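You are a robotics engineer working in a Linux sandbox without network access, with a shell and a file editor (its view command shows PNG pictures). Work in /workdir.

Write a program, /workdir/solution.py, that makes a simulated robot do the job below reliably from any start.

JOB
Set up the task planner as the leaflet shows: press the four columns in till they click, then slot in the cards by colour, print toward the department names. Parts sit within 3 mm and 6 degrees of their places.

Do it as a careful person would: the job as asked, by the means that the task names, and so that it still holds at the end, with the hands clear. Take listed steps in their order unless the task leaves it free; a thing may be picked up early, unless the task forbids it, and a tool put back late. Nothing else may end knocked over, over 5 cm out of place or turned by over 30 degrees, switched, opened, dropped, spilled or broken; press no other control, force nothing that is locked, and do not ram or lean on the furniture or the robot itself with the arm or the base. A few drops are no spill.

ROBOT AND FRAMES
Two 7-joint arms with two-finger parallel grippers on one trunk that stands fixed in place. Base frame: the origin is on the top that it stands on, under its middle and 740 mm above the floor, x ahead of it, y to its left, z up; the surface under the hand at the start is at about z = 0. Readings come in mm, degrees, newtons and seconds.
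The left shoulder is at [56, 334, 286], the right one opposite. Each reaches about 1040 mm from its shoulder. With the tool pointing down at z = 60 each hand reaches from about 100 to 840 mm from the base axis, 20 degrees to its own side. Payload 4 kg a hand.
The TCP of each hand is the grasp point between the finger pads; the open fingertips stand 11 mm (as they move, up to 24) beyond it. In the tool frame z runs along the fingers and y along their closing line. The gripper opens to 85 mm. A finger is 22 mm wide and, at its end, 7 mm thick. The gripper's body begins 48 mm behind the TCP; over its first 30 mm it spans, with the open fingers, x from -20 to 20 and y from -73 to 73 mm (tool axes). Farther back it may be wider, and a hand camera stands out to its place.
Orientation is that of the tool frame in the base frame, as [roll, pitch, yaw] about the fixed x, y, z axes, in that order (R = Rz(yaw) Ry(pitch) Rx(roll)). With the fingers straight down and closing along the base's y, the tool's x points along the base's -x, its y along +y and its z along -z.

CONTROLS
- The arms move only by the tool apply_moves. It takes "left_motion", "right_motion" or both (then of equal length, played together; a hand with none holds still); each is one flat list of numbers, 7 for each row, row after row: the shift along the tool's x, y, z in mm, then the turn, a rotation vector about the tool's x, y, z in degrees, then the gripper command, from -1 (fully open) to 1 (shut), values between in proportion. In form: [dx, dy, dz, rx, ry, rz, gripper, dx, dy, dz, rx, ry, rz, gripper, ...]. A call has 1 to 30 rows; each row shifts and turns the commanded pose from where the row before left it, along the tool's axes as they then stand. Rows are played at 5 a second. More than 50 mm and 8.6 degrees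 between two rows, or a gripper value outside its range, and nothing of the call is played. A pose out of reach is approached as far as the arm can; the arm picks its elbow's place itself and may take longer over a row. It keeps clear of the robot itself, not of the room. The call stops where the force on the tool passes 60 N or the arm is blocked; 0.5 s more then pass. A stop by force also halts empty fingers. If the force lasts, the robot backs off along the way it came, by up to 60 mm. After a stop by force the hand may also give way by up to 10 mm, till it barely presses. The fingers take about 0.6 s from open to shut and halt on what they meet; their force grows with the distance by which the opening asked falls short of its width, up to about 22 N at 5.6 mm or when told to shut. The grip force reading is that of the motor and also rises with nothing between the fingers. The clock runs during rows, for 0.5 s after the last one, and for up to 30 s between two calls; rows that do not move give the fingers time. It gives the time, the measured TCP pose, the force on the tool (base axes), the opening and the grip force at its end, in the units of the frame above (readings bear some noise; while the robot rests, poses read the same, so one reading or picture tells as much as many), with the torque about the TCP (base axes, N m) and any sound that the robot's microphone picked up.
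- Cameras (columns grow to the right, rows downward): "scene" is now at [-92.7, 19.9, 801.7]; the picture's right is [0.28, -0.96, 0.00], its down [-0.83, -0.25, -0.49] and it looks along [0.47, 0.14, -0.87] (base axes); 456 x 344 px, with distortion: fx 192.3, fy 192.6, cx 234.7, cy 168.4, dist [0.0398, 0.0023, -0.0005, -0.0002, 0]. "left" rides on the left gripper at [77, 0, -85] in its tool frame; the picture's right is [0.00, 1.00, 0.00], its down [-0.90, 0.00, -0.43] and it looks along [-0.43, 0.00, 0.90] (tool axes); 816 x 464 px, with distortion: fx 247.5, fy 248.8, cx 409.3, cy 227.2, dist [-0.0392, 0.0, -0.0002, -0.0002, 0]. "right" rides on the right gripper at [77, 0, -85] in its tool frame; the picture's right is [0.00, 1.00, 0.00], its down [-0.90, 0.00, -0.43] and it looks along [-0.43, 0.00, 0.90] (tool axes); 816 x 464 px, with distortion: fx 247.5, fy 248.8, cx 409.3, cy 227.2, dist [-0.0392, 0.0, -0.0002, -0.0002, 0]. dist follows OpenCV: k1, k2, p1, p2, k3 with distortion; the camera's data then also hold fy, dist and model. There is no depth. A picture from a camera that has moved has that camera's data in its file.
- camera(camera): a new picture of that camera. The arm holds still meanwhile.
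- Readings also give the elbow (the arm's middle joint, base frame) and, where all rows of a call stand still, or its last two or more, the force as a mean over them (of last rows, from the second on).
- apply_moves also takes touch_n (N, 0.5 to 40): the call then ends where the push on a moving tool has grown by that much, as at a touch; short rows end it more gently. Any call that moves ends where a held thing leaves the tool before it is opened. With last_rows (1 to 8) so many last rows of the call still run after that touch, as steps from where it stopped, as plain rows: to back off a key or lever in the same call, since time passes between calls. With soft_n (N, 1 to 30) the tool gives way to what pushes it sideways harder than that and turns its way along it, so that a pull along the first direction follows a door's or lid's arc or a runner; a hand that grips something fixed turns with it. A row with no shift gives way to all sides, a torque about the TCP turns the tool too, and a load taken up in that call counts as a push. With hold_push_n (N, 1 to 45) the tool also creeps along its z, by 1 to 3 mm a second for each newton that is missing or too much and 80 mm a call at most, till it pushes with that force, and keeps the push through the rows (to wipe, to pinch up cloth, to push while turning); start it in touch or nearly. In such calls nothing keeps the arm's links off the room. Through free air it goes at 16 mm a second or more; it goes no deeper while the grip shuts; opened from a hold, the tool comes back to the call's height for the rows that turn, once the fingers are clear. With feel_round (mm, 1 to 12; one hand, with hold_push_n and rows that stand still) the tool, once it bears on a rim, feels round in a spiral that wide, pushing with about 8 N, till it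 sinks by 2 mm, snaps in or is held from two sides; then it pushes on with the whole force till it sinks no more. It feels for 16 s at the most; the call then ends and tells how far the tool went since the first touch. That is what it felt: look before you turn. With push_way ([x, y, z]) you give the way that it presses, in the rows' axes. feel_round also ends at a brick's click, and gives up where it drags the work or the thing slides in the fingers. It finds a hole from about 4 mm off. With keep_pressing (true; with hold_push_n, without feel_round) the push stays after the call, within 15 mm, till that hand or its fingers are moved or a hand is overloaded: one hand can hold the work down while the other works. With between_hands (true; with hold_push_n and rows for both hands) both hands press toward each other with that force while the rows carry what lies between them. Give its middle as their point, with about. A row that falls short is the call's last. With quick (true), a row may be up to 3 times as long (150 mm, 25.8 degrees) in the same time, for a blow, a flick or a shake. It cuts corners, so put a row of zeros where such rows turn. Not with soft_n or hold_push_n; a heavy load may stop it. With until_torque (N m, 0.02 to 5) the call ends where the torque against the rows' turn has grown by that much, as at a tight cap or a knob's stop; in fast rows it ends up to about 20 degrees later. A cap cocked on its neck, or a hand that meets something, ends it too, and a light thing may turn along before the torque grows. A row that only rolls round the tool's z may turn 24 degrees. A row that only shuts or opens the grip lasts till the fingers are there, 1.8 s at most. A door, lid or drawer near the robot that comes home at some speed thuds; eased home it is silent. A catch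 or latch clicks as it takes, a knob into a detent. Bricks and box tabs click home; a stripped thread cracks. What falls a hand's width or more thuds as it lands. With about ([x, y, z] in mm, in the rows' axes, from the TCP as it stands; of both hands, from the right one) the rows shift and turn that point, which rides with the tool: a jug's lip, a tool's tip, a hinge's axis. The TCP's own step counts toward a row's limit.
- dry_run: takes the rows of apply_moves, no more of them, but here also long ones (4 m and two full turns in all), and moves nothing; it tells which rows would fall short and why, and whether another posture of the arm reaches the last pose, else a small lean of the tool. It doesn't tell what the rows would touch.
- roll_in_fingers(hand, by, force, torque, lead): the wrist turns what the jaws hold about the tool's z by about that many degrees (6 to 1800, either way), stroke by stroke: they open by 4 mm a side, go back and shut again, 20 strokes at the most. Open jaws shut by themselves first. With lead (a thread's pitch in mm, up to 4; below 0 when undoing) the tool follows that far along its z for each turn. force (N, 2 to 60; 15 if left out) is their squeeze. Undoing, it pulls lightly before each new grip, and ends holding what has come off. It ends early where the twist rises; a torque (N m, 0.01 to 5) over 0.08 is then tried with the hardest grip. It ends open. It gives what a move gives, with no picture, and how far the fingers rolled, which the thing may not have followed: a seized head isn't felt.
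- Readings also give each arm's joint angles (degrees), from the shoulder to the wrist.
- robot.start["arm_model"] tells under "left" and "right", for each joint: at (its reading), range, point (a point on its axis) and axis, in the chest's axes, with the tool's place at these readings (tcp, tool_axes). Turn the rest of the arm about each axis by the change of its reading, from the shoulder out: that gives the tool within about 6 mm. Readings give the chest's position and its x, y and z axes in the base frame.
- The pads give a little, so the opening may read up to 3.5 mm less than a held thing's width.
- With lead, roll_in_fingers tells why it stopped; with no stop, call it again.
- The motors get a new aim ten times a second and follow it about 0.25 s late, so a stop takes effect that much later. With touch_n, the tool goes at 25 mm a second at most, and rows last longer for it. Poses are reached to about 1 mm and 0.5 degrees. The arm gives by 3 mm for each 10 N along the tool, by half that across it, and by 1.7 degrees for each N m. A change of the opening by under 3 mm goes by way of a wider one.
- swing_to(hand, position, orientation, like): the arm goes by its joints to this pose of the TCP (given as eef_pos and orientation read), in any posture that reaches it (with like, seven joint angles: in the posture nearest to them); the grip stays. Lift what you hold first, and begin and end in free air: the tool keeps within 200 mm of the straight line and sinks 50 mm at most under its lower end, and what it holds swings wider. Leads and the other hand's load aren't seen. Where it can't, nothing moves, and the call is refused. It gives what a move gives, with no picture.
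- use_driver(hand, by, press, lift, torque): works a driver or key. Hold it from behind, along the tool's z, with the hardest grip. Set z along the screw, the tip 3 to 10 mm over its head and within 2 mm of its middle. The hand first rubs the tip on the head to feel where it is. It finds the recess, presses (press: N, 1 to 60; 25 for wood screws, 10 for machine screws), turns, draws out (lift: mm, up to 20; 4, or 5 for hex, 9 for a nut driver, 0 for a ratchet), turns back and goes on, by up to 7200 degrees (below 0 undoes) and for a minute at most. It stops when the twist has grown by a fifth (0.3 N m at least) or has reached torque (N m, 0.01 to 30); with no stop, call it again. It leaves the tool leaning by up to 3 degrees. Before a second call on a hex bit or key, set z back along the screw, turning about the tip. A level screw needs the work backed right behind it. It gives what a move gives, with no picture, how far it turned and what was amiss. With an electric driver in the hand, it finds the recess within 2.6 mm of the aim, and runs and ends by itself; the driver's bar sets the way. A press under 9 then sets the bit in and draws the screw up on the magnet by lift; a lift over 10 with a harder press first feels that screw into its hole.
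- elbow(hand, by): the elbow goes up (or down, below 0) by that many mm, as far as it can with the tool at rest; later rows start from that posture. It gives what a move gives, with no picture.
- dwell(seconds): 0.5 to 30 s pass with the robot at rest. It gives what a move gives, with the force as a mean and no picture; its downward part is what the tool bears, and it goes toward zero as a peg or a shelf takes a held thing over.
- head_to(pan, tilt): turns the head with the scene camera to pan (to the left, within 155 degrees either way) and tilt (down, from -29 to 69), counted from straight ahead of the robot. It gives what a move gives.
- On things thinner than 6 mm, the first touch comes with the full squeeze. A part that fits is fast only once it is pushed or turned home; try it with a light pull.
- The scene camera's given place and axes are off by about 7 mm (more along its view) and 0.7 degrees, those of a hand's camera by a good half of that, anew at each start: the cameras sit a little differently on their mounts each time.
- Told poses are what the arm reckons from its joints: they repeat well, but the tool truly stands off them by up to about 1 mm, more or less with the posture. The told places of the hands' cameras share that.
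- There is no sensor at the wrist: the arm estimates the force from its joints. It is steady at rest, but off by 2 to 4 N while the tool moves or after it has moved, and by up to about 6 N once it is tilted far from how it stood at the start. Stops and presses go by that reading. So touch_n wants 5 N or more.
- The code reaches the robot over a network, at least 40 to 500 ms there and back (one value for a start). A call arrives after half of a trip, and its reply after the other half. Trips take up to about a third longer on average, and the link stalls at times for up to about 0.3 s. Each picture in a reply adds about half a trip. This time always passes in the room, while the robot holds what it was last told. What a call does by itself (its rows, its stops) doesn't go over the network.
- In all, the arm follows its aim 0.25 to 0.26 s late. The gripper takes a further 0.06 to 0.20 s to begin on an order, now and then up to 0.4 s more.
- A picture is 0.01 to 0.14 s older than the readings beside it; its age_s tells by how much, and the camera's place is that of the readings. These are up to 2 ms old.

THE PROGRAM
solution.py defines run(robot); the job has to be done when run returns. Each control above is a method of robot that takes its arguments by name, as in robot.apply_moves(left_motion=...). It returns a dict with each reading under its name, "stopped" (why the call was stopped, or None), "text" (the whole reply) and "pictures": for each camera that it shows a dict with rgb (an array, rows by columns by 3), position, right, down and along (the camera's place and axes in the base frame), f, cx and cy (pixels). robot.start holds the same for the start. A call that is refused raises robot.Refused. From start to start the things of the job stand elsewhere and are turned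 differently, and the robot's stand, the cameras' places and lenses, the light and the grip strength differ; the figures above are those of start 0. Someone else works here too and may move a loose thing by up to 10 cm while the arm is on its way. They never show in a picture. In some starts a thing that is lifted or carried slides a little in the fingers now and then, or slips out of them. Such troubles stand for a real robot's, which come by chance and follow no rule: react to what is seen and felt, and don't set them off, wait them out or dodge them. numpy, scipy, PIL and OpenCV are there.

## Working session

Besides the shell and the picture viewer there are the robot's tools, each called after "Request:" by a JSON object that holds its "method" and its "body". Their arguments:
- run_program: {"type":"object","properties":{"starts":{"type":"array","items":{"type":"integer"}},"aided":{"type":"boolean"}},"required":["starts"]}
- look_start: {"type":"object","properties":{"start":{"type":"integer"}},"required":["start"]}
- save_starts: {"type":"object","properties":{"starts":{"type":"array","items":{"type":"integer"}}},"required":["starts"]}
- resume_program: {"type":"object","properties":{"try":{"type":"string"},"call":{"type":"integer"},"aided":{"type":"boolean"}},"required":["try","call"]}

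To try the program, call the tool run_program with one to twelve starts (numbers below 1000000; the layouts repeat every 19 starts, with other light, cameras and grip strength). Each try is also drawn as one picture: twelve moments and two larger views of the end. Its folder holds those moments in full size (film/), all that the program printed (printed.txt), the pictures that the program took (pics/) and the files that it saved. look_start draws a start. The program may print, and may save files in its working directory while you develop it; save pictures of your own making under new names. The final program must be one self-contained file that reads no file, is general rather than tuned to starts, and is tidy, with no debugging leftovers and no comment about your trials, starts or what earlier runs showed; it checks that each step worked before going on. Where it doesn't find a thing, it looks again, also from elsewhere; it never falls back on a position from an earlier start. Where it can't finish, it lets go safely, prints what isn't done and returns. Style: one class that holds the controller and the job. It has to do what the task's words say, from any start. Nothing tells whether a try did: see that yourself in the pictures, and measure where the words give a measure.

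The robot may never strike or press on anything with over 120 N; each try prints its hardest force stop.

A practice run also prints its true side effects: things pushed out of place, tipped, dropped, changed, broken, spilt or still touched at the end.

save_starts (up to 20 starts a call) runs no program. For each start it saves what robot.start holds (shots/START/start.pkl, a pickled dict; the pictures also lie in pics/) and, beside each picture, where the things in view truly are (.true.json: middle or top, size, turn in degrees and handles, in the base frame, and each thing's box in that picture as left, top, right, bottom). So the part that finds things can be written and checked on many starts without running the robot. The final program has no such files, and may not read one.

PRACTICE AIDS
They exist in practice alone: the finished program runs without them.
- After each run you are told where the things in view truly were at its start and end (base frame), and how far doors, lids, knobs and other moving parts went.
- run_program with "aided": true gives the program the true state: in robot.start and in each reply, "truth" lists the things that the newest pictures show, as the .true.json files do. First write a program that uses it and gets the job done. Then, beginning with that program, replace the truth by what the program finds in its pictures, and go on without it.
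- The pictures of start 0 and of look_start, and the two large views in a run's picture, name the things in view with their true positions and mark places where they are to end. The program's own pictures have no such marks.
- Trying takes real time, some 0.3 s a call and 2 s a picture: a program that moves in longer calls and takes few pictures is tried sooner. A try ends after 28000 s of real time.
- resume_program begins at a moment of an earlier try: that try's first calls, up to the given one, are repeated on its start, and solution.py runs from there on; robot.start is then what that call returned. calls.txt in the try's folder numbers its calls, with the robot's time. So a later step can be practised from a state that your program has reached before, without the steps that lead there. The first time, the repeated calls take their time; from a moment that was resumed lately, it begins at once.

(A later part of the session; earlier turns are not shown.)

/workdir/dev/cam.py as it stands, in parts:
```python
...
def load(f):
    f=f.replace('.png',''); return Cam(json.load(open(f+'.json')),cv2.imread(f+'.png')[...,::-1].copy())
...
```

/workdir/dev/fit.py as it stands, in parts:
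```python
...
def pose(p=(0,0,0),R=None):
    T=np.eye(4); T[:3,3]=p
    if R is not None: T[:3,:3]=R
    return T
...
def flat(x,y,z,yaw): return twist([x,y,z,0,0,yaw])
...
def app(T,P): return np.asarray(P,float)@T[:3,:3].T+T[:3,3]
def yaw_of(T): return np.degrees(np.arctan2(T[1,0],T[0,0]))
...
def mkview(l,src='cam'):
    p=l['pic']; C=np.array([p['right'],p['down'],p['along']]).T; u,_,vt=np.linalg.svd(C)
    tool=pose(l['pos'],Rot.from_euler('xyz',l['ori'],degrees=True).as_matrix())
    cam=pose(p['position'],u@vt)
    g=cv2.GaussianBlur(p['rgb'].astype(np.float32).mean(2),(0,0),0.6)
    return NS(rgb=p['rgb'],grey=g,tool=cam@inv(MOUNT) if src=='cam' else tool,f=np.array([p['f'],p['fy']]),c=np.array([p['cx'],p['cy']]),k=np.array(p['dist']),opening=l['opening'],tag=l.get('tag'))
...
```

```bash
cd /workdir; cat dev/fit.py; cat dev/e3.py; cat up.py
```

```text
import numpy as np, cv2, pickle
from types import SimpleNamespace as NS
from scipy.spatial.transform import Rotation as Rot
from scipy.optimize import least_squares
np.set_printoptions(suppress=True,precision=2,linewidth=200)
def pose(p=(0,0,0),R=None):
    T=np.eye(4); T[:3,3]=p
    if R is not None: T[:3,:3]=R
    return T
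def twist(v): return pose(v[:3],Rot.from_rotvec(np.radians(v[3:])).as_matrix())
def flat(x,y,z,yaw): return twist([x,y,z,0,0,yaw])
def inv(T): return pose(-T[:3,:3].T@T[:3,3],T[:3,:3].T)
def app(T,P): return np.asarray(P,float)@T[:3,:3].T+T[:3,3]
def yaw_of(T): return np.degrees(np.arctan2(T[1,0],T[0,0]))
MOUNT=pose([77,0,-84.4],Rot.from_euler('xyz',[-25.5,0,90],degrees=True).as_matrix())
def mkview(l,src='cam'):
    p=l['pic']; C=np.array([p['right'],p['down'],p['along']]).T; u,_,vt=np.linalg.svd(C)
    tool=pose(l['pos'],Rot.from_euler('xyz',l['ori'],degrees=True).as_matrix())
    cam=pose(p['position'],u@vt)
    g=cv2.GaussianBlur(p['rgb'].astype(np.float32).mean(2),(0,0),0.6)
    return NS(rgb=p['rgb'],grey=g,tool=cam@inv(MOUNT) if src=='cam' else tool,f=np.array([p['f'],p['fy']]),c=np.array([p['cx'],p['cy']]),k=np.array(p['dist']),opening=l['opening'],tag=l.get('tag'))
def project(v,q):
    z=np.maximum(q[...,2],1e-3); x=np.clip(q[...,0]/z,-2.5,2.5); y=np.clip(q[...,1]/z,-1.5,1.5); r=x*x+y*y; k=v.k
    g=1+k[0]*r+k[1]*r*r+k[4]*r**3
    return np.stack([x*g+2*k[2]*x*y+k[3]*(r+2*x*x),y*g+k[2]*(r+2*y*y)+2*k[3]*x*y],-1)*v.f+v.c
def hidden(eye,P,boxes):
    if not len(boxes): return np.zeros(len(P),bool)
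    b=np.asarray(boxes,float).reshape(-1,1,3,2); d=P-eye; d=np.where(np.abs(d)<1e-9,1e-9,d)
    t0=(b[...,0]-eye)/d; t1=(b[...,1]-eye)/d
    a=np.minimum(t0,t1).max(2); e=np.maximum(t0,t1).min(2)
    return ((a<e)&(e>0)&(a<1)).any(0)
def gripper_boxes(w):
    h=w/2; tip=24-13*(w/85)**2.5; B=[[-40,40,-48,48,-150,-72],[-22,22,-45,45,-80,-45]]
    for s in (-1,1):
        for x,y0,y1,z0,z1 in ((12.5,h-2,h+14,-40,tip+2),(21,h-3-0.1*h,h+36,-45,tip-33),(21,0,max(68,h+40),-80,-42)):
            B.append([-x,x,*sorted((s*y0,s*y1)),z0,z1])
    return B
def sample(im,uv):
    return cv2.remap(im,uv[...,0].astype(np.float32),uv[...,1].astype(np.float32),cv2.INTER_CUBIC,borderMode=cv2.BORDER_REPLICATE)
def edges(L,step=5):
    """L: (a,b,bright side or 0,facing normal or 0,kind,n)"""
    P=[];D=[];B=[];N=[];K=[]
    for a,b,br,nr,kind,n in L:
        a=np.array(a,float);b=np.array(b,float); t=(np.arange(n)+1)/(n+1)
        P.append(a+t[:,None]*(b-a)); D+=[(b-a)/np.linalg.norm(b-a)]*n; B+=[np.zeros(3)+br]*n; N+=[np.zeros(3)+nr]*n; K+=[kind]*n
    return NS(P=np.vstack(P),D=np.array(D),B=np.array(B),N=np.array(N),K=np.array(K))
def measure(v,cam,T,m,rng,others=(),kinds=None,minc=1.5):
    """cam: camera pose in world"""
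    eye=app(inv(T),cam[:3,3]); C=inv(cam)@T; q=app(C,m.P); uv=project(v,q); H,W=v.grey.shape
    e=eye-m.P; e/=np.linalg.norm(e,axis=1)[:,None]
    ok=(q[:,2]>20)&(uv>rng+3).all(1)&(uv<np.array([W,H])-rng-4).all(1)
    ok&=((m.N*e).sum(1)>0.12)|~m.N.any(1)
    if kinds is not None: ok&=np.isin(m.K,kinds)
    ok&=~hidden(eye,m.P,np.array(m.boxes)+np.array([.05,-.05]*3))
    if hasattr(m,'S'):
        ok&=~(m.S&hidden(eye,eye+(m.P+0.5*m.B+0.05*Z-eye)*3,m.boxes))
    W_=app(T,m.P)
    for To,bx in [(v.tool,gripper_boxes(v.opening))]+list(others):
        ok&=~hidden(app(inv(To),cam[:3,3]),app(inv(To),W_),bx)
    i=np.flatnonzero(ok)
    if not len(i): return i,np.zeros((0,2)),np.zeros((0,2)),np.zeros(0),0
    uv=uv[i]; t=project(v,app(C,m.P[i]+m.D[i]))-uv; t/=np.linalg.norm(t,axis=1)[:,None]+1e-9; n=t[:,::-1]*[-1,1]
    sg=np.sign(((project(v,app(C,m.P[i]+m.B[i]))-uv)*n).sum(1))*m.B[i].any(1)
    s=np.arange(-rng-1,rng+1.01,0.5)
    prof=sum(sample(v.grey,uv[:,None]+s[None,:,None]*n[:,None]+a*t[:,None]) for a in (-1.5,-.5,.5,1.5))/4
    g=prof[:,2:]-prof[:,:-2]; g=np.where(sg[:,None]==0,np.abs(g),g*sg[:,None]); s=s[1:-1]
    pk=(g[:,1:-1]>=g[:,2:])&(g[:,1:-1]>g[:,:-2])
    sc=np.where(pk,g[:,1:-1]*(1-0.5*(s[1:-1]/rng)**2),0); j=sc.argmax(1)+1; r=np.arange(len(i))
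    a,b,c=g[r,j-1],g[r,j],g[r,j+1]; off=s[j]+0.5*np.clip(0.5*(a-c)/np.minimum(a-2*b+c,-1e-6),-1,1)
    good=sc.max(1)>minc
    return i[good],(uv+off[:,None]*n)[good],n[good],np.minimum(b[good]/8,1),len(i)
X,Y,Z=np.eye(3)
BASE=dict(pitch=72,wp=29.4,lp=59.5,hd=16,hr=16,yr=64.1,Lp=148,yp0=-92.7,yp1=65.8,hp=9,Ll=144.2,yl0=-90,yl1=-65.6,hl=9.8,Ld=144.4,fl=8.3)
def base_model(s):
    s=NS(**s); L=[]
    L+=[((-s.Ll,s.yl0,s.hl),(s.Ll,s.yl0,s.hl),Y,0,'l0',50),((-s.Ll,s.yl1,s.hl),(s.Ll,s.yl1,s.hl),-Y,0,'l1',50)]
    L+=[((-s.Ld,-s.yr,s.hr),(s.Ld,-s.yr,s.hr),-Y,Y,'rf',40),((-s.Ld,s.yr,s.hr),(s.Ld,s.yr,s.hr),Y,-Y,'Srb',50)]
    L+=[((-s.Lp,s.yp0,s.hp),(s.Lp,s.yp0,s.hp),-Y,Y,'Spf',40),((-s.Lp,s.yp1,s.hp),(s.Lp,s.yp1,s.hp),Y,-Y,'Spb',40),((-s.Lp,s.yp0,0),(s.Lp,s.yp0,0),-Y,-Y,'bf',30),((-s.Lp,s.yp1,0),(s.Lp,s.yp1,0),Y,Y,'bb',30)]
    for a in (-1,1):
        L+=[((a*s.Ll,s.yl0,s.hl),(a*s.Ll,s.yl1,s.hl),-a*X,0,'ls',8),((a*s.Ld,-s.lp,s.hd),(a*s.Ld,s.lp,s.hd),a*X,-a*X,'Srs',25),((a*s.Lp,s.yp0,0),(a*s.Lp,s.yp1,0),a*X,a*X,'bs',20),((a*s.Lp,s.yp0,s.hp),(a*s.Lp,s.yp1,s.hp),a*X,-a*X,'Sps',30)]
    for i in range(4):
        c=(i-1.5)*s.pitch
        for a in (-1,1):
            L+=[((c+a*s.wp,-s.lp,s.hd),(c+a*s.wp,s.lp,s.hd),a*X,-a*X,'px',20),((c-s.wp,a*s.lp,s.hr),(c+s.wp,a*s.lp,s.hr),a*Y,-a*Y,'py',10)]
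            L+=[((c+a*s.wp,-s.lp,s.fl),(c+a*s.wp,s.lp,s.fl),-a*X,-a*X,'fx',10),((c-s.wp,a*s.lp,s.fl),(c+s.wp,a*s.lp,s.fl),-a*Y,-a*Y,'fy',5)]
    m=edges(L); m.boxes=[[-s.Ld,s.Ld,-s.yr,-s.lp,0,s.hr],[-s.Ld,s.Ld,s.lp,s.yr,0,s.hr],[-s.Ld,-137.4,-s.lp,s.lp,0,s.hd],[137.4,s.Ld,-s.lp,s.lp,0,s.hd],[-s.Lp,s.Lp,s.yp0,s.yp1,0,min(s.hp,s.fl,s.hl)-.1]]
    m.S=np.char.startswith(m.K,'S')
    return m
COL=dict(w=28.5,st=29,h0=40,dh=14,sl=21.5,sw=1.6,sy=0,e0=58,e1=58)
def col_model(s):
    s=NS(**s); L=[]; B=[]
    for k in range(4):
        y0=(k-2)*s.st if k else -s.e0; y1=(k-1)*s.st if k<3 else s.e1; z=s.h0+k*s.dh; c=(k-1.5)*s.st+s.sy
        B.append([-s.w,s.w,y0,y1,0,z])
        L+=[((-s.w,y0,z),(s.w,y0,z),Y,-Y,'nose',12)]
        if k==3: L+=[((-s.w,y1,z),(s.w,y1,z),-Y,Y,'back',12)]
        for a in (-1,1):
            L+=[((a*s.w,y0,z),(a*s.w,y1,z),-a*X,a*X,'side',6),((a*s.w,y0,z),(a*s.w,y1,z),0,-a*X,'Sside',6)]
            L+=[((-s.sl,c+a*s.sw,z),(s.sl,c+a*s.sw,z),a*Y,0,'slot',12),((a*s.sl,c-.3,z),(a*s.sl,c+.3,z),a*X,0,'end',2)]
    for a in (-1,1):
        L+=[((a*s.w,-s.e0,0),(a*s.w,s.e1,0),a*X,a*X,'foot',12)]
    m=edges(L); m.boxes=B
    return m
def slot_segments(v):
    g=v.grey; close=cv2.morphologyEx(g,cv2.MORPH_CLOSE,cv2.getStructuringElement(cv2.MORPH_ELLIPSE,(11,11)))
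    d=(close-g)/(close+10); out=[]
    for th in (0.2,0.35):
        n,lab,st,_=cv2.connectedComponentsWithStats((d>th).astype(np.uint8))
        for i in range(1,n):
            x,y,w,h,a=st[i]
            if a<15 or max(w,h)>130 or max(w,h)<11: continue
            yy,xx=np.nonzero(lab[y:y+h,x:x+w]==i); P=np.c_[xx+x,yy+y]; wt=d[P[:,1],P[:,0]]; c=wt@P/wt.sum()
            ev,V=np.linalg.eigh(((P-c).T*wt)@(P-c)/wt.sum())
            if ev[1]>20*ev[0]: t=(P-c)@V[:,1]; out.append([c+V[:,1]*t.min(),c+V[:,1]*t.max()])
    return np.array(out).reshape(-1,2,2)
def slot_score(v,cam,T,s):
    """contrast of the four slots, nan where not seen"""
    k=np.arange(4); P=np.zeros((4,5,3)); P[...,0]=np.linspace(-16,16,5); P[...,1]=((k-1.5)*s['st'])[:,None]; P[...,2]=(s['h0']+k*s['dh'])[:,None]
    Q=P[:,:,None]+np.array([-6,-2.4,-1.2,0,1.2,2.4,6])[:,None]*Y
    q=app(inv(cam)@T,Q); uv=project(v,q); H,W=v.grey.shape
    g=sample(v.grey,uv.reshape(20,7,2)).reshape(4,5,7).mean(1); top=np.minimum(g[:,0],g[:,6]); sc=(top-g[:,1:6].min(1))/(top+10)
    rgb=sample(v.rgb,uv[:,:,[0,6]].reshape(4,10,2)).astype(float).mean(1); sc=np.where(np.ptp(rgb,axis=1)>.27*rgb.max(1),0,sc)
    C=Q[:,[0,4]][:,:,[0,6]].reshape(-1,3); eye=app(inv(T),cam[:3,3])
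    hid=hidden(eye,C+.2*Z,COLM.boxes)|hidden(app(inv(v.tool),cam[:3,3]),app(inv(v.tool)@T,C),gripper_boxes(v.opening))
    e=eye-P[:,2]; ok=~hid.reshape(4,4).any(1)&((uv>2)&(uv<[W-3,H-3])).all((1,2,3))&(q[...,2]>20).all((1,2))&(e[:,2]>.55*np.linalg.norm(e,axis=1))
    return np.where(ok,sc,np.nan)
COLM=col_model(COL)
def find_columns(views,cams):
    H=[]
    for v,cam in zip(views,cams):
        S=slot_segments(v)
        if not len(S): continue
        d=rays(v,cam,S.reshape(-1,2)).reshape(-1,2,3); S=d[(d[...,2]<-.3).all(1)]
        for k in range(4):
            z=COL['h0']+k*COL['dh']+3; P=cam[:3,3]+S*((z-cam[2,3])/S[...,2:]); 
            for a,b in P:
                if abs(np.linalg.norm(b-a)-2*COL['sl'])>8: continue
                for yaw in np.degrees(np.arctan2(*(b-a)[1::-1]))+np.array([0,180]):
                    T=flat(*((a+b)/2)[:2],3,yaw)@pose([0,-(k-1.5)*COL['st'],0]); sc=slot_score(v,cam,T,COL)
                    if (sc>.15).sum()>=3 and not (sc<.05).any(): H.append(T)
    out=[]
    for T in H:
        sc=np.array([slot_score(v,c,T,COL) for v,c in zip(views,cams)]); out.append((np.nansum(np.minimum(sc,.3)-.12),T))
    out.sort(key=lambda o:-o[0]); keep=[]
    for sc,T in out:
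        if all(np.linalg.norm(T[:2,3]-U[:2,3])>55 for _,U in keep): keep.append((sc,T))
    return keep
def draw(v,cam,T,m,sc=2,obs=None,im=None):
    if im is None: im=cv2.resize((255*(v.rgb[...,::-1]/255.)**0.6).astype(np.uint8),None,fx=sc,fy=sc,interpolation=cv2.INTER_CUBIC)
    P=m.P if obs is None else m.P[obs[0]]
    for u in project(v,app(inv(cam)@T,P)): cv2.circle(im,tuple(np.round((u+.5)*sc-.5).astype(int).tolist()),1,(0,255,0),-1)
    return im
import json
def fileview(f,opening=85):
    d=json.load(open(f+'.json')); d['rgb']=cv2.imread(f+'.png')[...,::-1].copy()
    return mkview(dict(pic=d,pos=[0,0,0],ori=[0,0,0],opening=opening))
def rays(v,cam,uv):
    K=np.array([[v.f[0],0,v.c[0]],[0,v.f[1],v.c[1]],[0,0,1]])
    n=cv2.undistortPointsIter(np.array(uv,float).reshape(-1,1,2),K,v.k,None,None,(3,50,1e-9)).reshape(-1,2)
    return np.c_[n,np.ones(len(n))]@cam[:3,:3].T
np.set_printoptions(suppress=True,precision=2,linewidth=200)
def run(robot):
    m=M(robot); A=Arm(robot.start,'left'); h='left'
    T=robot.start['truth']; base=[t for t in T if 'base' in t['name']][0]; bx,by,_=base['centre']
    ry=np.mean([t['centre'][1] for t in T if 'card' in t['name']])
    log=[]
    def shot(tag):
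        p=m.shot(h); log.append(dict(tag=tag,pic=p,pos=m.last['left_eef_pos'],ori=m.last['left_orientation'],opening=m.last['left_opening'],J=m.last['left_joint angles']))
    import io,contextlib
    with contextlib.redirect_stdout(io.StringIO()) as f:
        p,R=m.pose('right'); m.go('right',[p[0]-30,p[1],340],R); m.go('right',[300,-450,340],Rdown(-30))
        p,R=m.pose(h); m.go(h,[380,p[1],300],R)
        swing(m,A,h,[290,-150,260],Rdown(90)); shot('survey')
        for y in (20,190,360,530,700,870):
            if y>ry+900: break
            m.go(h,[290,y,260],Rdown(90)); shot('survey')
        for yaw in (90,180,270,0):
            swing(m,A,h,[bx,by,170],Rdown(yaw)); shot('cal')
        m.go(h,[380,ry+300,230],Rdown(0,35)); shot('leaflet')
    open('log.txt','w').write(f.getvalue())
    pickle.dump(dict(log=log,truth=T),open('log.pkl','wb'))
import cv2,sys,numpy as np
# up.py out scale rot file[:x0,y0,x1,y1] ...
out,sc,rot=sys.argv[1],float(sys.argv[2]),int(sys.argv[3]); ims=[]
cols=int(sys.argv[4])
for a in sys.argv[5:]:
    f,*b=a.split(':'); im=cv2.imread(f)
    if b: x0,y0,x1,y1=map(int,b[0].split(',')); im=im[y0:y1,x0:x1]
    if rot: im=im[::-1,::-1]
    ims.append(cv2.resize(im,None,fx=sc,fy=sc,interpolation=cv2.INTER_CUBIC))
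H=max(i.shape[0] for i in ims);W=max(i.shape[1] for i in ims)
ims=[np.pad(i,((0,H-i.shape[0]),(0,W-i.shape[1]),(0,0))) for i in ims]
while len(ims)%cols: ims.append(ims[0]*0)
cv2.imwrite(out,np.vstack([np.hstack(ims[i:i+cols]) for i in range(0,len(ims),cols)]))
```

View /workdir/start0/pics/000_scene.png

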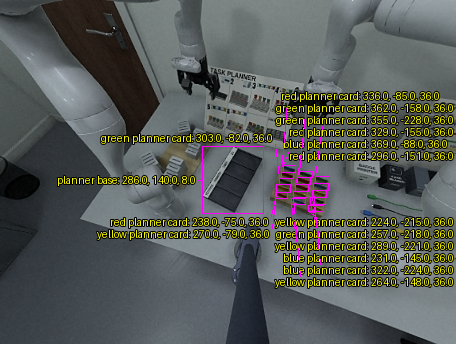

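```bash
cd /workdir; cat t6.py; echo ------; cat t8.py; echo -----; cat t9.py; ls runs/005_start0/pics runs/003_start0/pics runs/004_start0/pics | head -120; python up.py v/a.png 1 1 2 $(ls runs/005_start0/pics/*left.png | tail -10)
```

```text
import sys; sys.path.insert(0,'dev')
from fit import *
src=sys.argv[1]
S=[]
for i in range(19):
    d=pickle.load(open(f'data/s{i}.pkl','rb')); b=[t for t in d['truth'] if 'base' in t['name']][0]
    S.append(NS(i=i,views=[mkview(l,src) for l in d['log'] if l['tag']=='cal' or (l['tag']=='survey' and -260<l['pos'][1]-b['centre'][1]<200)][::-1],T0=flat(*b['centre'][:2],0,b['yaw'])@pose([0,14,0]),x=np.zeros(9),true=b))
def cur(s,x): return [v.tool@MOUNT@twist(x[:6]) for v in s.views], s.T0@flat(x[6],x[7],0,x[8])
def res(s,x,m):
    cams,T=cur(s,x)
    return np.concatenate([((project(v,app(inv(c)@T,m.P[o[0]]))-o[1])*o[2]).sum(1)*o[3] for v,c,o in zip(s.views,cams,s.obs)])
def step(s,m,rng,kinds=None):
    cams,T=cur(s,s.x); s.obs=[measure(v,c,T,m,rng,kinds=kinds) for v,c in zip(s.views,cams)]
    s.x=least_squares(lambda x:np.r_[res(s,x,m),x[:6]/[5,5,5,.5,.5,.5]],s.x,loss='cauchy',f_scale=max(.3,rng/6),max_nfev=10).x
sh=dict(BASE); keys=list(sh); m=base_model(sh)
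for s in S:
    for r in (10,8,5): step(s,m,r,['l0','ls','Srb','Srs','bs','bb','rf','Sps'])
for it,rng in enumerate((4,3,3,2,2,2,1.5,1.5,1.5,1.5)):
    for s in S: step(s,m,rng)
    # joint step with the per-start unknowns eliminated
    A=np.eye(len(keys))*1e-1; g=np.zeros(len(keys)); ms=[base_model({**sh,k:sh[k]+.01}) for k in keys]; allr=[]
    for s in S:
        r=res(s,s.x,m); w=1/np.sqrt(1+(r/.3)**2); allr.append(r)
        Js=np.array([(res(s,s.x,mm)-r)/.01 for mm in ms]).T*w[:,None]; Jx=np.array([(res(s,s.x+.001*e,m)-r)/.001 for e in np.eye(9)]).T*w[:,None]
        Q=np.linalg.qr(Jx)[0]; Js-=Q@(Q.T@Js); A+=Js.T@Js; g+=Js.T@(r*w)
    d=-np.linalg.solve(A,g); sh={k:round(sh[k]+x,2) for k,x in zip(keys,d)}; m=base_model(sh)
    print(it,np.median(np.abs(np.concatenate(allr))).round(3),{k:float(v) for k,v in sh.items()})
for s in S:
    step(s,m,1.5); T=cur(s,s.x)[1]
    print(s.i,s.x,np.median(np.abs(res(s,s.x,m))).round(2),[len(o[0]) for o in s.obs])
K=np.concatenate([m.K[o[0]] for s in S for o in s.obs]); r=np.concatenate([res(s,s.x,m) for s in S])
print({str(k):(int((K==k).sum()),float(np.median(np.abs(r[K==k])).round(2))) for k in set(K)})
pickle.dump((sh,[s.x for s in S]),open(f'data/basefit_{src}.pkl','wb'))
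s=S[0]; cams,T=cur(s,s.x)
cv2.imwrite('v/a.png',np.vstack([draw(v,c,T,m,3,o)[0:950,500:2000] for v,c,o in list(zip(s.views,cams,s.obs))[:2]]))
------
import sys,time; sys.path.insert(0,'dev')
from fit import *
sh,xs=pickle.load(open('data/basefit_cam.pkl','rb')); print(np.mean(xs,0),np.std(xs,0)); R=[]
for i in range(19):
    d=pickle.load(open(f'data/s{i}.pkl','rb')); V=[mkview(l) for l in d['log'] if l['tag']=='survey']; C=[v.tool@MOUNT@twist(xs[i][:6]) for v in V]
    t=time.time(); K=find_columns(V,C); R.append(K)
    print(i,round(time.time()-t,1),[(float(round(s,1)),int(T[0,3]),int(T[1,3]),int(yaw_of(T))) for s,T in K[:6]],'rmin',int(min(np.hypot(T[0,3]-60,T[1,3]-330) for s,T in K[:4])))
pickle.dump(R,open('data/cols.pkl','wb'))
-----
import sys,time; sys.path.insert(0,'dev')
from fit import *
bsh,xs=pickle.load(open('data/basefit_cam.pkl','rb')); R=pickle.load(open('data/cols.pkl','rb')); S=[]
for i in range(19):
    d=pickle.load(open(f'data/s{i}.pkl','rb')); V=[mkview(l) for l in d['log'] if l['tag'] in('survey','cal')]; C=[v.tool@MOUNT@twist(xs[i][:6]) for v in V]
    Ts=[T for _,T in R[i][:4]]
    for j,T in enumerate(Ts):
        k=[n for n,c in enumerate(C) if np.linalg.norm(c[:3,3]-T[:3,3])<430]
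        S.append(NS(i=i,views=[V[n] for n in k],cams=[C[n] for n in k],T0=T,x=np.zeros(6),others=[(U,COLM.boxes) for U in Ts if U is not T]))
def res(s,x,m):
    T=s.T0@twist(x)
    return np.concatenate([((project(v,app(inv(c)@T,m.P[o[0]]))-o[1])*o[2]).sum(1)*o[3] for v,c,o in zip(s.views,s.cams,s.obs)])
def step(s,m,rng,kinds=None):
    T=s.T0@twist(s.x); s.obs=[measure(v,c,T,m,rng,s.others,kinds=kinds) for v,c in zip(s.views,s.cams)]
    s.x=least_squares(lambda x:np.r_[res(s,x,m),x/[30,30,10,5,5,10]],s.x,loss='cauchy',f_scale=max(.3,rng/6),max_nfev=10).x
sh=dict(COL); keys=list(sh); m=col_model(sh)
for s in S:
    for r in (4,3): step(s,m,r,['slot','end','side'])
for it,rng in enumerate((3,3,2,2,1.5,1.5)):
    for s in S: step(s,m,rng)
    A=np.eye(len(keys))*1e-1; g=np.zeros(len(keys)); ms=[col_model({**sh,k:sh[k]+.01}) for k in keys]; allr=[]
    for s in S:
        r=res(s,s.x,m); w=1/np.sqrt(1+(r/.3)**2); allr.append(r)
        Js=np.array([(res(s,s.x,mm)-r)/.01 for mm in ms]).T*w[:,None]; Jx=np.array([(res(s,s.x+.001*e,m)-r)/.001 for e in np.eye(6)]).T*w[:,None]
        Q=np.linalg.qr(Jx)[0]; Js-=Q@(Q.T@Js); A+=Js.T@Js; g+=Js.T@(r*w)
    A[keys.index('sy'),keys.index('sy')]+=0
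    d=-np.linalg.solve(A,g); sh={k:round(sh[k]+x,2) for k,x in zip(keys,d)}; m=col_model(sh)
print(it,np.median(np.abs(np.concatenate(allr))).round(3),{k:float(v) for k,v in sh.items()})
for i in range(19):
    print(i,' | '.join('%d %d z%.1f tilt %.1f %.1f'%(*(s.T0@twist(s.x))[:3,3],*s.x[3:5]) for s in S if s.i==i))
K=np.concatenate([m.K[o[0]] for s in S for o in s.obs]); r=np.concatenate([res(s,s.x,m) for s in S])
print({str(k):(int((K==k).sum()),float(np.median(np.abs(r[K==k])).round(2))) for k in set(K)})
pickle.dump([[s.T0@twist(s.x) for s in S if s.i==i] for i in range(19)],open('data/colfit.pkl','wb'))
runs/003_start0/pics:
000_left.json
000_left.png
000_right.json
000_right.png
000_scene.json
000_scene.png
003_left.json
003_left.png
006_left.json
006_left.png
008_left.json
008_left.png
011_left.json
011_left.png
013_left.json
013_left.png
015_left.json
015_left.png
018_left.json
018_left.png
022_left.json
022_left.png
024_left.json
024_left.png
029_left.json
029_left.png
033_right.json
033_right.png
035_right.json
035_right.png
041_right.json
041_right.png

runs/004_start0/pics:
000_left.json
000_left.png
000_right.json
000_right.png
000_scene.json
000_scene.png
004_left.json
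004_left.png
040_left.json
040_left.png
043_left.json
043_left.png
046_left.json
046_left.png
055_left.json
055_left.png
059_left.json
059_left.png
061_left.json
061_left.png
063_left.json
063_left.png
066_left.json
066_left.png
068_left.json
068_left.png
070_left.json
070_left.png
073_left.json
073_left.png
075_left.json
075_left.png
077_left.json
077_left.png
080_left.json
080_left.png
082_left.json
082_left.png
083_scene.json
083_scene.png
085_left.json
085_left.png
090_right.json
090_right.png
093_right.json
093_right.png

runs/005_start0/pics:
000_left.json
000_left.png
000_right.json
000_right.png
000_scene.json
000_scene.png
007_left.json
007_left.png
009_left.json
009_left.png
011_left.json
011_left.png
014_left.json
014_left.png
016_left.json
016_left.png
019_left.json
019_left.png
022_left.json
022_left.png
025_left.json
025_left.png
028_left.json
028_left.png
031_left.json
031_left.png
033_left.json
033_left.png
```

View /workdir/v/a.png

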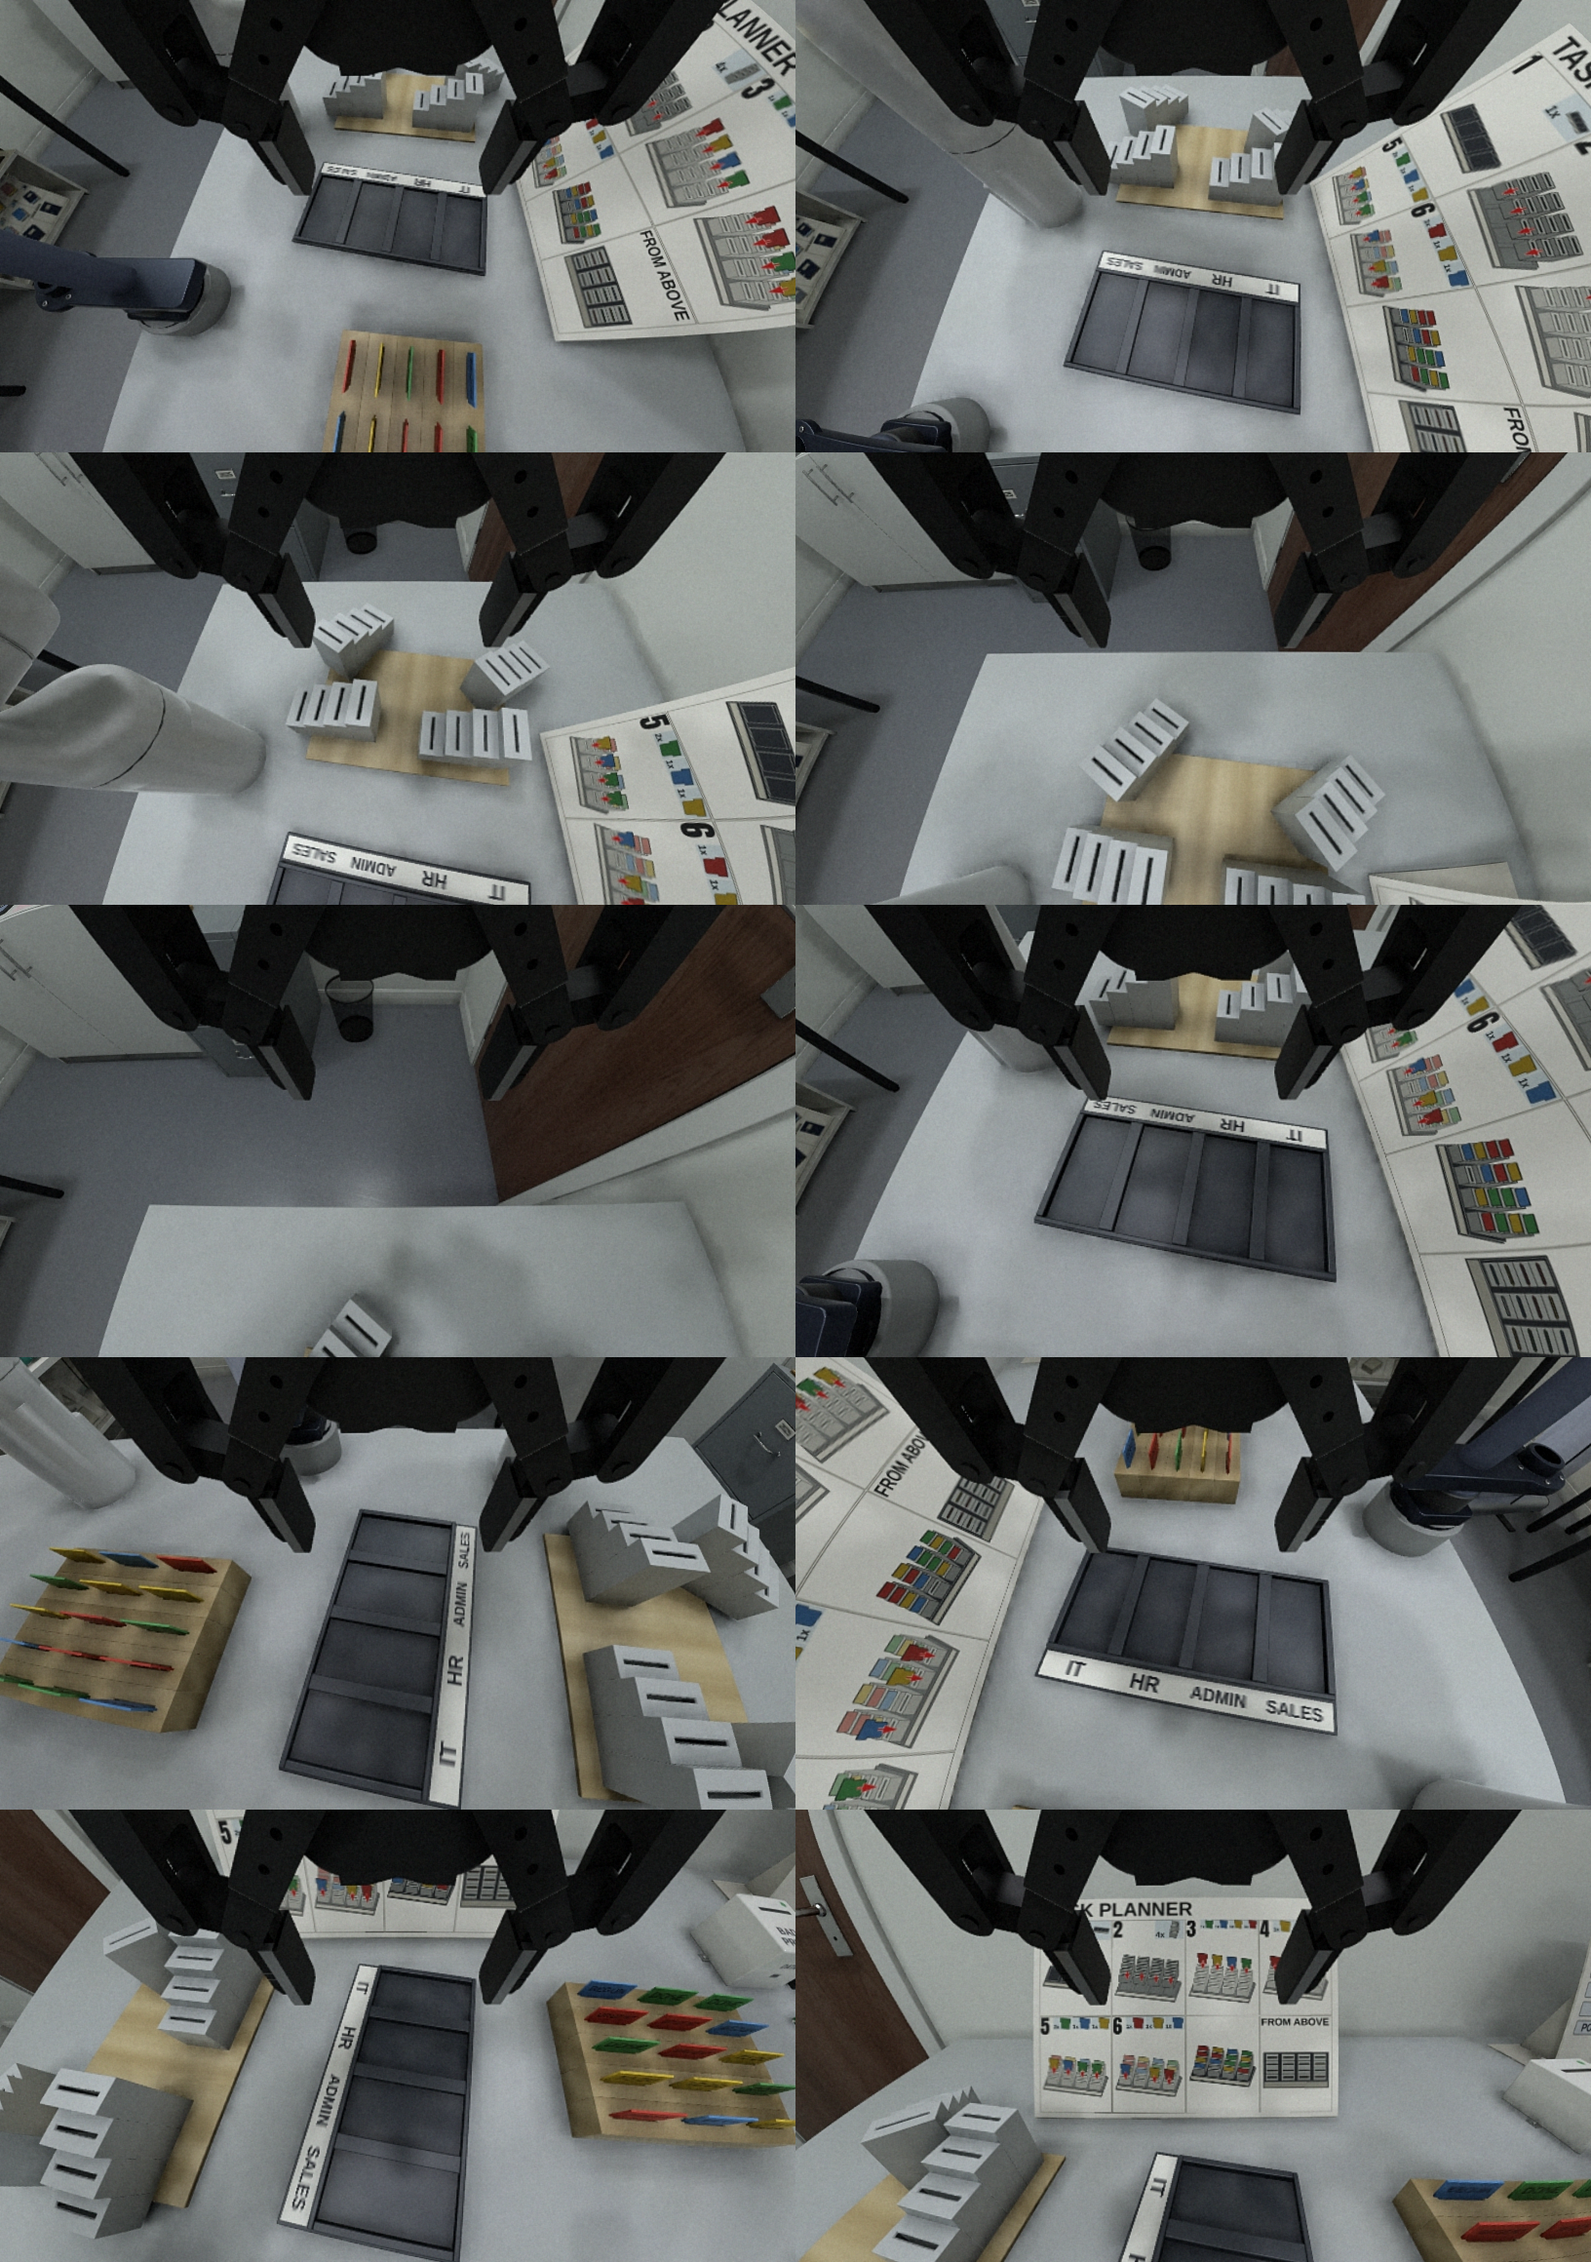

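```bash
cd /workdir; cat > t10.py <<'E'
import sys; sys.path.insert(0,'dev')
from fit import *
sh,xs=pickle.load(open('data/basefit_cam.pkl','rb')); CF=pickle.load(open('data/colfit.pkl','rb'))
for i in range(19):
    d=pickle.load(open(f'data/s{i}.pkl','rb')); b=[t for t in d['truth'] if 'base' in t['name']][0]
    T=flat(*b['centre'][:2],0,b['yaw'])@pose([0,14,0])@flat(xs[i][6],xs[i][7],0,xs[i][8])
    S=app(T,[[(c-1.5)*72,(k-1.5)*29,0] for c in range(4) for k in range(4)])
    r=np.hypot(S[:,0]-60,S[:,1]-330); C=np.array([t['centre'] for t in d['truth'] if 'card' in t['name']]); rc=np.hypot(C[:,0]-60,C[:,1]-330)
    o=[]
    for U in CF[i]:
        g=app(U,[0,12,0])[:2]-[60,330]; o.append('%d@%d'%(np.linalg.norm(g),np.degrees(np.arccos(g@U[:2,1]/np.linalg.norm(g)))))
    print(i,'base',T[:2,3].round(),round(yaw_of(T)),'slot r',r.min().round(),r.max().round(),'xmax',S[:,0].max().round(),'cards r',rc.min().round(),rc.max().round(),'cols',o)
st=pickle.load(open('shots/0/start.pkl','rb')); print(st['arm_model']['left'])
E
python t10.py; python up.py v/a.png 1.4 0 3 shots/{4,2,5,8,9,13}/pics/000_scene.png
```

```text
0 base [283. 126.] 170 slot r 189.0 417.0 xmax 397.0 cards r 442.0 631.0 cols ['167@26', '236@173', '330@10', '396@163']
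1 base [335. 139.] -179 slot r 223.0 449.0 xmax 444.0 cards r 457.0 647.0 cols ['244@34', '442@48', '248@170', '372@5']
2 base [314.  98.] -162 slot r 264.0 441.0 xmax 430.0 cards r 487.0 669.0 cols ['133@166', '153@53', '358@7', '381@107']
3 base [324. 166.] -90 slot r 227.0 411.0 xmax 368.0 cards r 410.0 594.0 cols ['378@118', '334@13', '271@159', '160@165']
4 base [215. 516.] -151 slot r 126.0 359.0 xmax 331.0 cards r 192.0 361.0 cols ['485@61', '568@48', '578@80', '293@142']
5 base [360. 168.] -96 slot r 274.0 430.0 xmax 416.0 cards r 403.0 575.0 cols ['332@13', '366@28', '177@164', '118@77']
6 base [379. 106.] 89 slot r 300.0 491.0 xmax 424.0 cards r 478.0 657.0 cols ['259@163', '221@3', '348@3', '416@164']
7 base [313. 150.] 14 slot r 214.0 417.0 xmax 428.0 cards r 485.0 669.0 cols ['239@16', '379@10', '295@12', '318@99']
8 base [278. 120.] 108 slot r 187.0 419.0 xmax 352.0 cards r 465.0 647.0 cols ['366@39', '147@179', '234@147', '392@108']
9 base [273. 133.] 85 slot r 199.0 395.0 xmax 327.0 cards r 462.0 642.0 cols ['164@23', '281@123', '377@2', '407@104']
10 base [333. 204.] -85 slot r 221.0 399.0 xmax 387.0 cards r 363.0 547.0 cols ['319@173', '183@9', '378@164', '403@121']
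11 base [377. 125.] -85 slot r 282.0 482.0 xmax 430.0 cards r 471.0 648.0 cols ['207@124', '155@66', '424@11', '384@54']
12 base [341.  54.] -94 slot r 295.0 500.0 xmax 392.0 cards r 521.0 703.0 cols ['227@59', '376@2', '395@94', '165@64']
13 base [295. 205.] -88 slot r 189.0 365.0 xmax 342.0 cards r 360.0 538.0 cols ['315@29', '369@42', '326@46', '119@133']
14 base [372. 124.] -82 slot r 275.0 481.0 xmax 430.0 cards r 483.0 662.0 cols ['371@6', '206@165', '166@179', '643@69']
15 base [251. 159.] -95 slot r 167.0 361.0 xmax 303.0 cards r 409.0 591.0 cols ['295@24', '373@28', '256@158']
16 base [332. 128.] -7 slot r 224.0 455.0 xmax 445.0 cards r 470.0 651.0 cols ['223@15', '363@9', '229@135', '445@43']
17 base [268. 103.] 160 slot r 192.0 423.0 xmax 384.0 cards r 474.0 650.0 cols ['231@22', '360@136', '326@7', '184@12']
18 base [392. 127.] -90 slot r 303.0 487.0 xmax 435.0 cards r 456.0 640.0 cols ['148@173', '276@73', '421@86', '373@3']
{'at': [-42.86, 22.33, -63.19, 94.74, 20.56, 75.66, 156.14], 'range': [[-175.0, 175.0], [-126.0, 126.0], [-175.0, 175.0], [2.0, 145.0], [-175.0, 175.0], [-117.0, 117.0], [-175.0, 175.0]], 'point': [[60.0, 330.0, -128.3], [56.3, 333.9, 0.0], [110.6, 393.0, 194.6], [167.3, 441.7, 391.4], [350.2, 354.6, 342.0], [444.1, 313.1, 315.8], [444.2, 313.0, 148.4]], 'axis': [[0.0, 0.0, -1.0], [-0.6802, 0.733, 0.0], [0.2786, 0.2585, 0.925], [0.2984, 0.8922, -0.3392], [0.8868, -0.3906, -0.2472], [0.4033, 0.9151, 0.0012], [0.0009, 0.0008, -1.0]], 'slides': [False, False, False, False, False, False, False], 'tcp': [444.3, 313.2, 6.3], 'tool_axes': [[-1.0, -0.0013, -0.0009], [-0.0013, 1.0, 0.0008], [0.0009, 0.0008, -1.0]]}
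```

View /workdir/v/a.png

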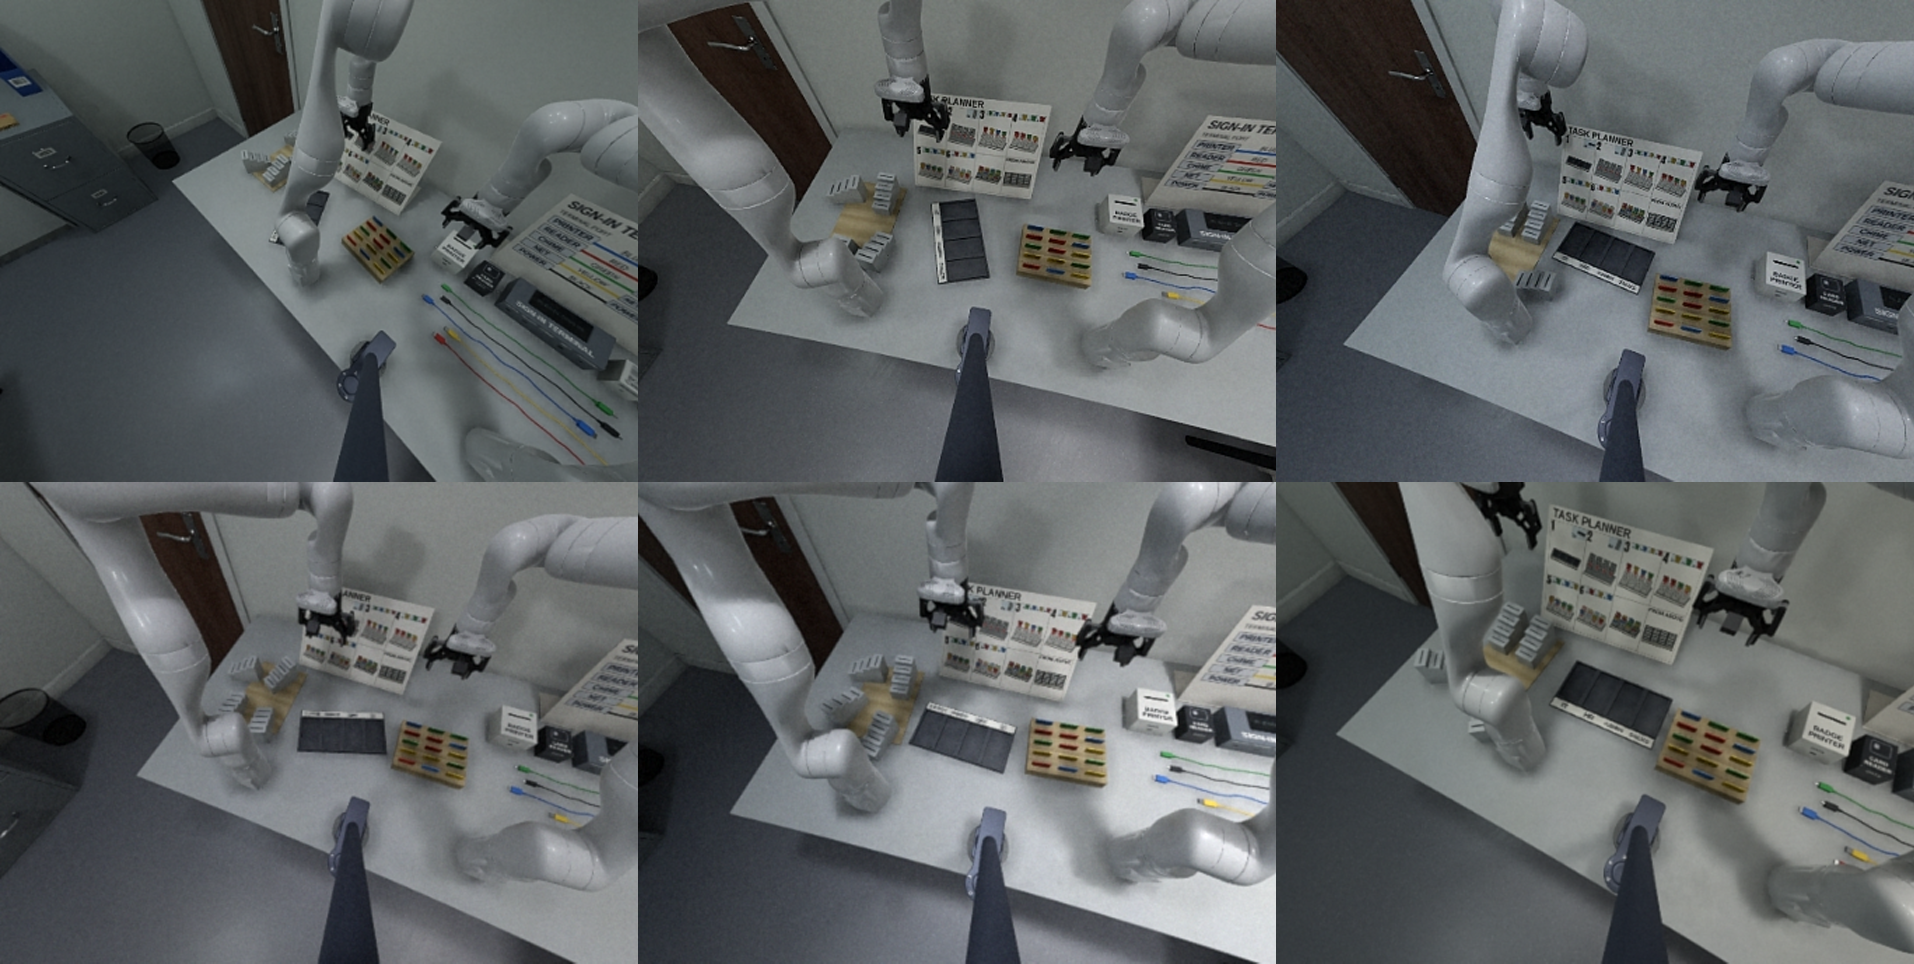

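```bash
cd /workdir; cat > t11.py <<'E'
import sys; sys.path.insert(0,'dev')
from fit import *
for i in (0,1,7):
    d=pickle.load(open(f'data/s{i}.pkl','rb'))
    for l in d['log']:
        a=mkview(l,'cam').tool; b=mkview(l,'tool').tool
        print(i,l['tag'],np.round(l['pos']),a[:3,3]-b[:3,3],np.degrees(Rot.from_matrix(b[:3,:3].T@a[:3,:3]).as_rotvec()))
E
python t11.py; python up.py v/a.png 1.2 1 2 runs/004_start0/pics/{090_right,093_right,085_left}.png; python up.py v/b.png 3 0 1 runs/004_start0/pics/083_scene.png
```

```text
0 survey [ 290. -150.  260.] [ 0.04 -1.07  0.04] [ 0.02 -0.06  0.01]
0 survey [289.  21. 260.] [-0.26 -1.18  0.11] [ 0.01 -0.18  0.03]
0 survey [290. 190. 260.] [-0.06 -1.5  -0.1 ] [ 0.07 -0.17 -0.05]
0 survey [291. 359. 261.] [-0.27 -1.1   0.36] [ 0.01 -0.04 -0.  ]
0 survey [290. 531. 260.] [-0.2  -1.34  0.55] [ 0.11 -0.31 -0.01]
0 survey [290. 700. 260.] [-0.24 -1.62  0.26] [ 0.13 -0.29 -0.08]
0 cal [286. 140. 170.] [-0.24 -1.55 -0.28] [-0.02 -0.11 -0.04]
0 cal [286. 140. 170.] [-0.27 -1.43 -0.01] [0.11 0.05 0.05]
0 cal [286. 140. 170.] [-0.05 -1.47 -0.13] [-0.02  0.05  0.03]
0 cal [286. 140. 170.] [ 0.11 -1.52 -0.1 ] [-0.07  0.02 -0.03]
0 leaflet [380. 148. 230.] [-0.26 -1.11  0.4 ] [-0.11 -0.08  0.09]
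1 survey [ 290. -150.  260.] [-0.27 -0.6  -0.19] [-0.05  0.07 -0.05]
1 survey [289.  20. 260.] [-0.21 -1.49 -0.07] [-0.01 -0.07  0.04]
1 survey [290. 189. 261.] [-0.08 -1.01 -0.13] [-0.03 -0.03  0.02]
1 survey [291. 360. 260.] [ 0.1  -1.45  0.03] [-0.03 -0.07  0.04]
1 survey [291. 529. 260.] [-0.15 -0.93  0.05] [ 0.07  0.02 -0.04]
1 survey [289. 700. 258.] [-0.09 -1.51  0.22] [ 0.08 -0.12 -0.1 ]
1 cal [337. 153. 170.] [-0.29 -1.17  0.03] [ 0.07  0.08 -0.06]
1 cal [336. 153. 170.] [-0.22 -1.42  0.02] [-0.03 -0.02 -0.06]
1 cal [336. 153. 170.] [ 0.1  -1.06  0.44] [-0.03 -0.01 -0.08]
1 cal [336. 153. 170.] [ 0.18 -1.1   0.35] [ 0.03  0.01 -0.04]
1 leaflet [380. 134. 231.] [-0.13 -0.65 -0.37] [-0.03  0.05 -0.17]
7 survey [ 290. -150.  260.] [ 0.93 -0.65  0.25] [ 0.08 -0.04 -0.01]
7 survey [290.  20. 260.] [ 0.98 -0.62  0.2 ] [ 0.07 -0.12 -0.01]
7 survey [289. 190. 261.] [ 1.03 -0.72  0.06] [ 0.04 -0.09  0.01]
7 survey [292. 360. 261.] [ 1.12 -0.44 -0.17] [-0.01 -0.05 -0.05]
7 survey [290. 530. 259.] [ 1.44 -0.68 -0.06] [ 0.09 -0.18  0.08]
7 survey [291. 701. 260.] [ 1.11 -0.78  0.3 ] [ 0.09 -0.25 -0.01]
7 cal [315. 138. 170.] [ 0.69 -0.41 -0.04] [ 0.02 -0.07 -0.03]
7 cal [315. 138. 170.] [ 0.69 -0.41  0.01] [ 0.07 -0.01  0.04]
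7 cal [315. 138. 170.] [ 1.11 -0.48 -0.01] [-0.02  0.08  0.03]
7 cal [315. 138. 170.] [ 0.95 -0.18 -0.06] [-0.03 -0.   -0.02]
7 leaflet [380. 107. 231.] [ 0.89 -1.11  0.26] [-0.07 -0.12  0.12]
```

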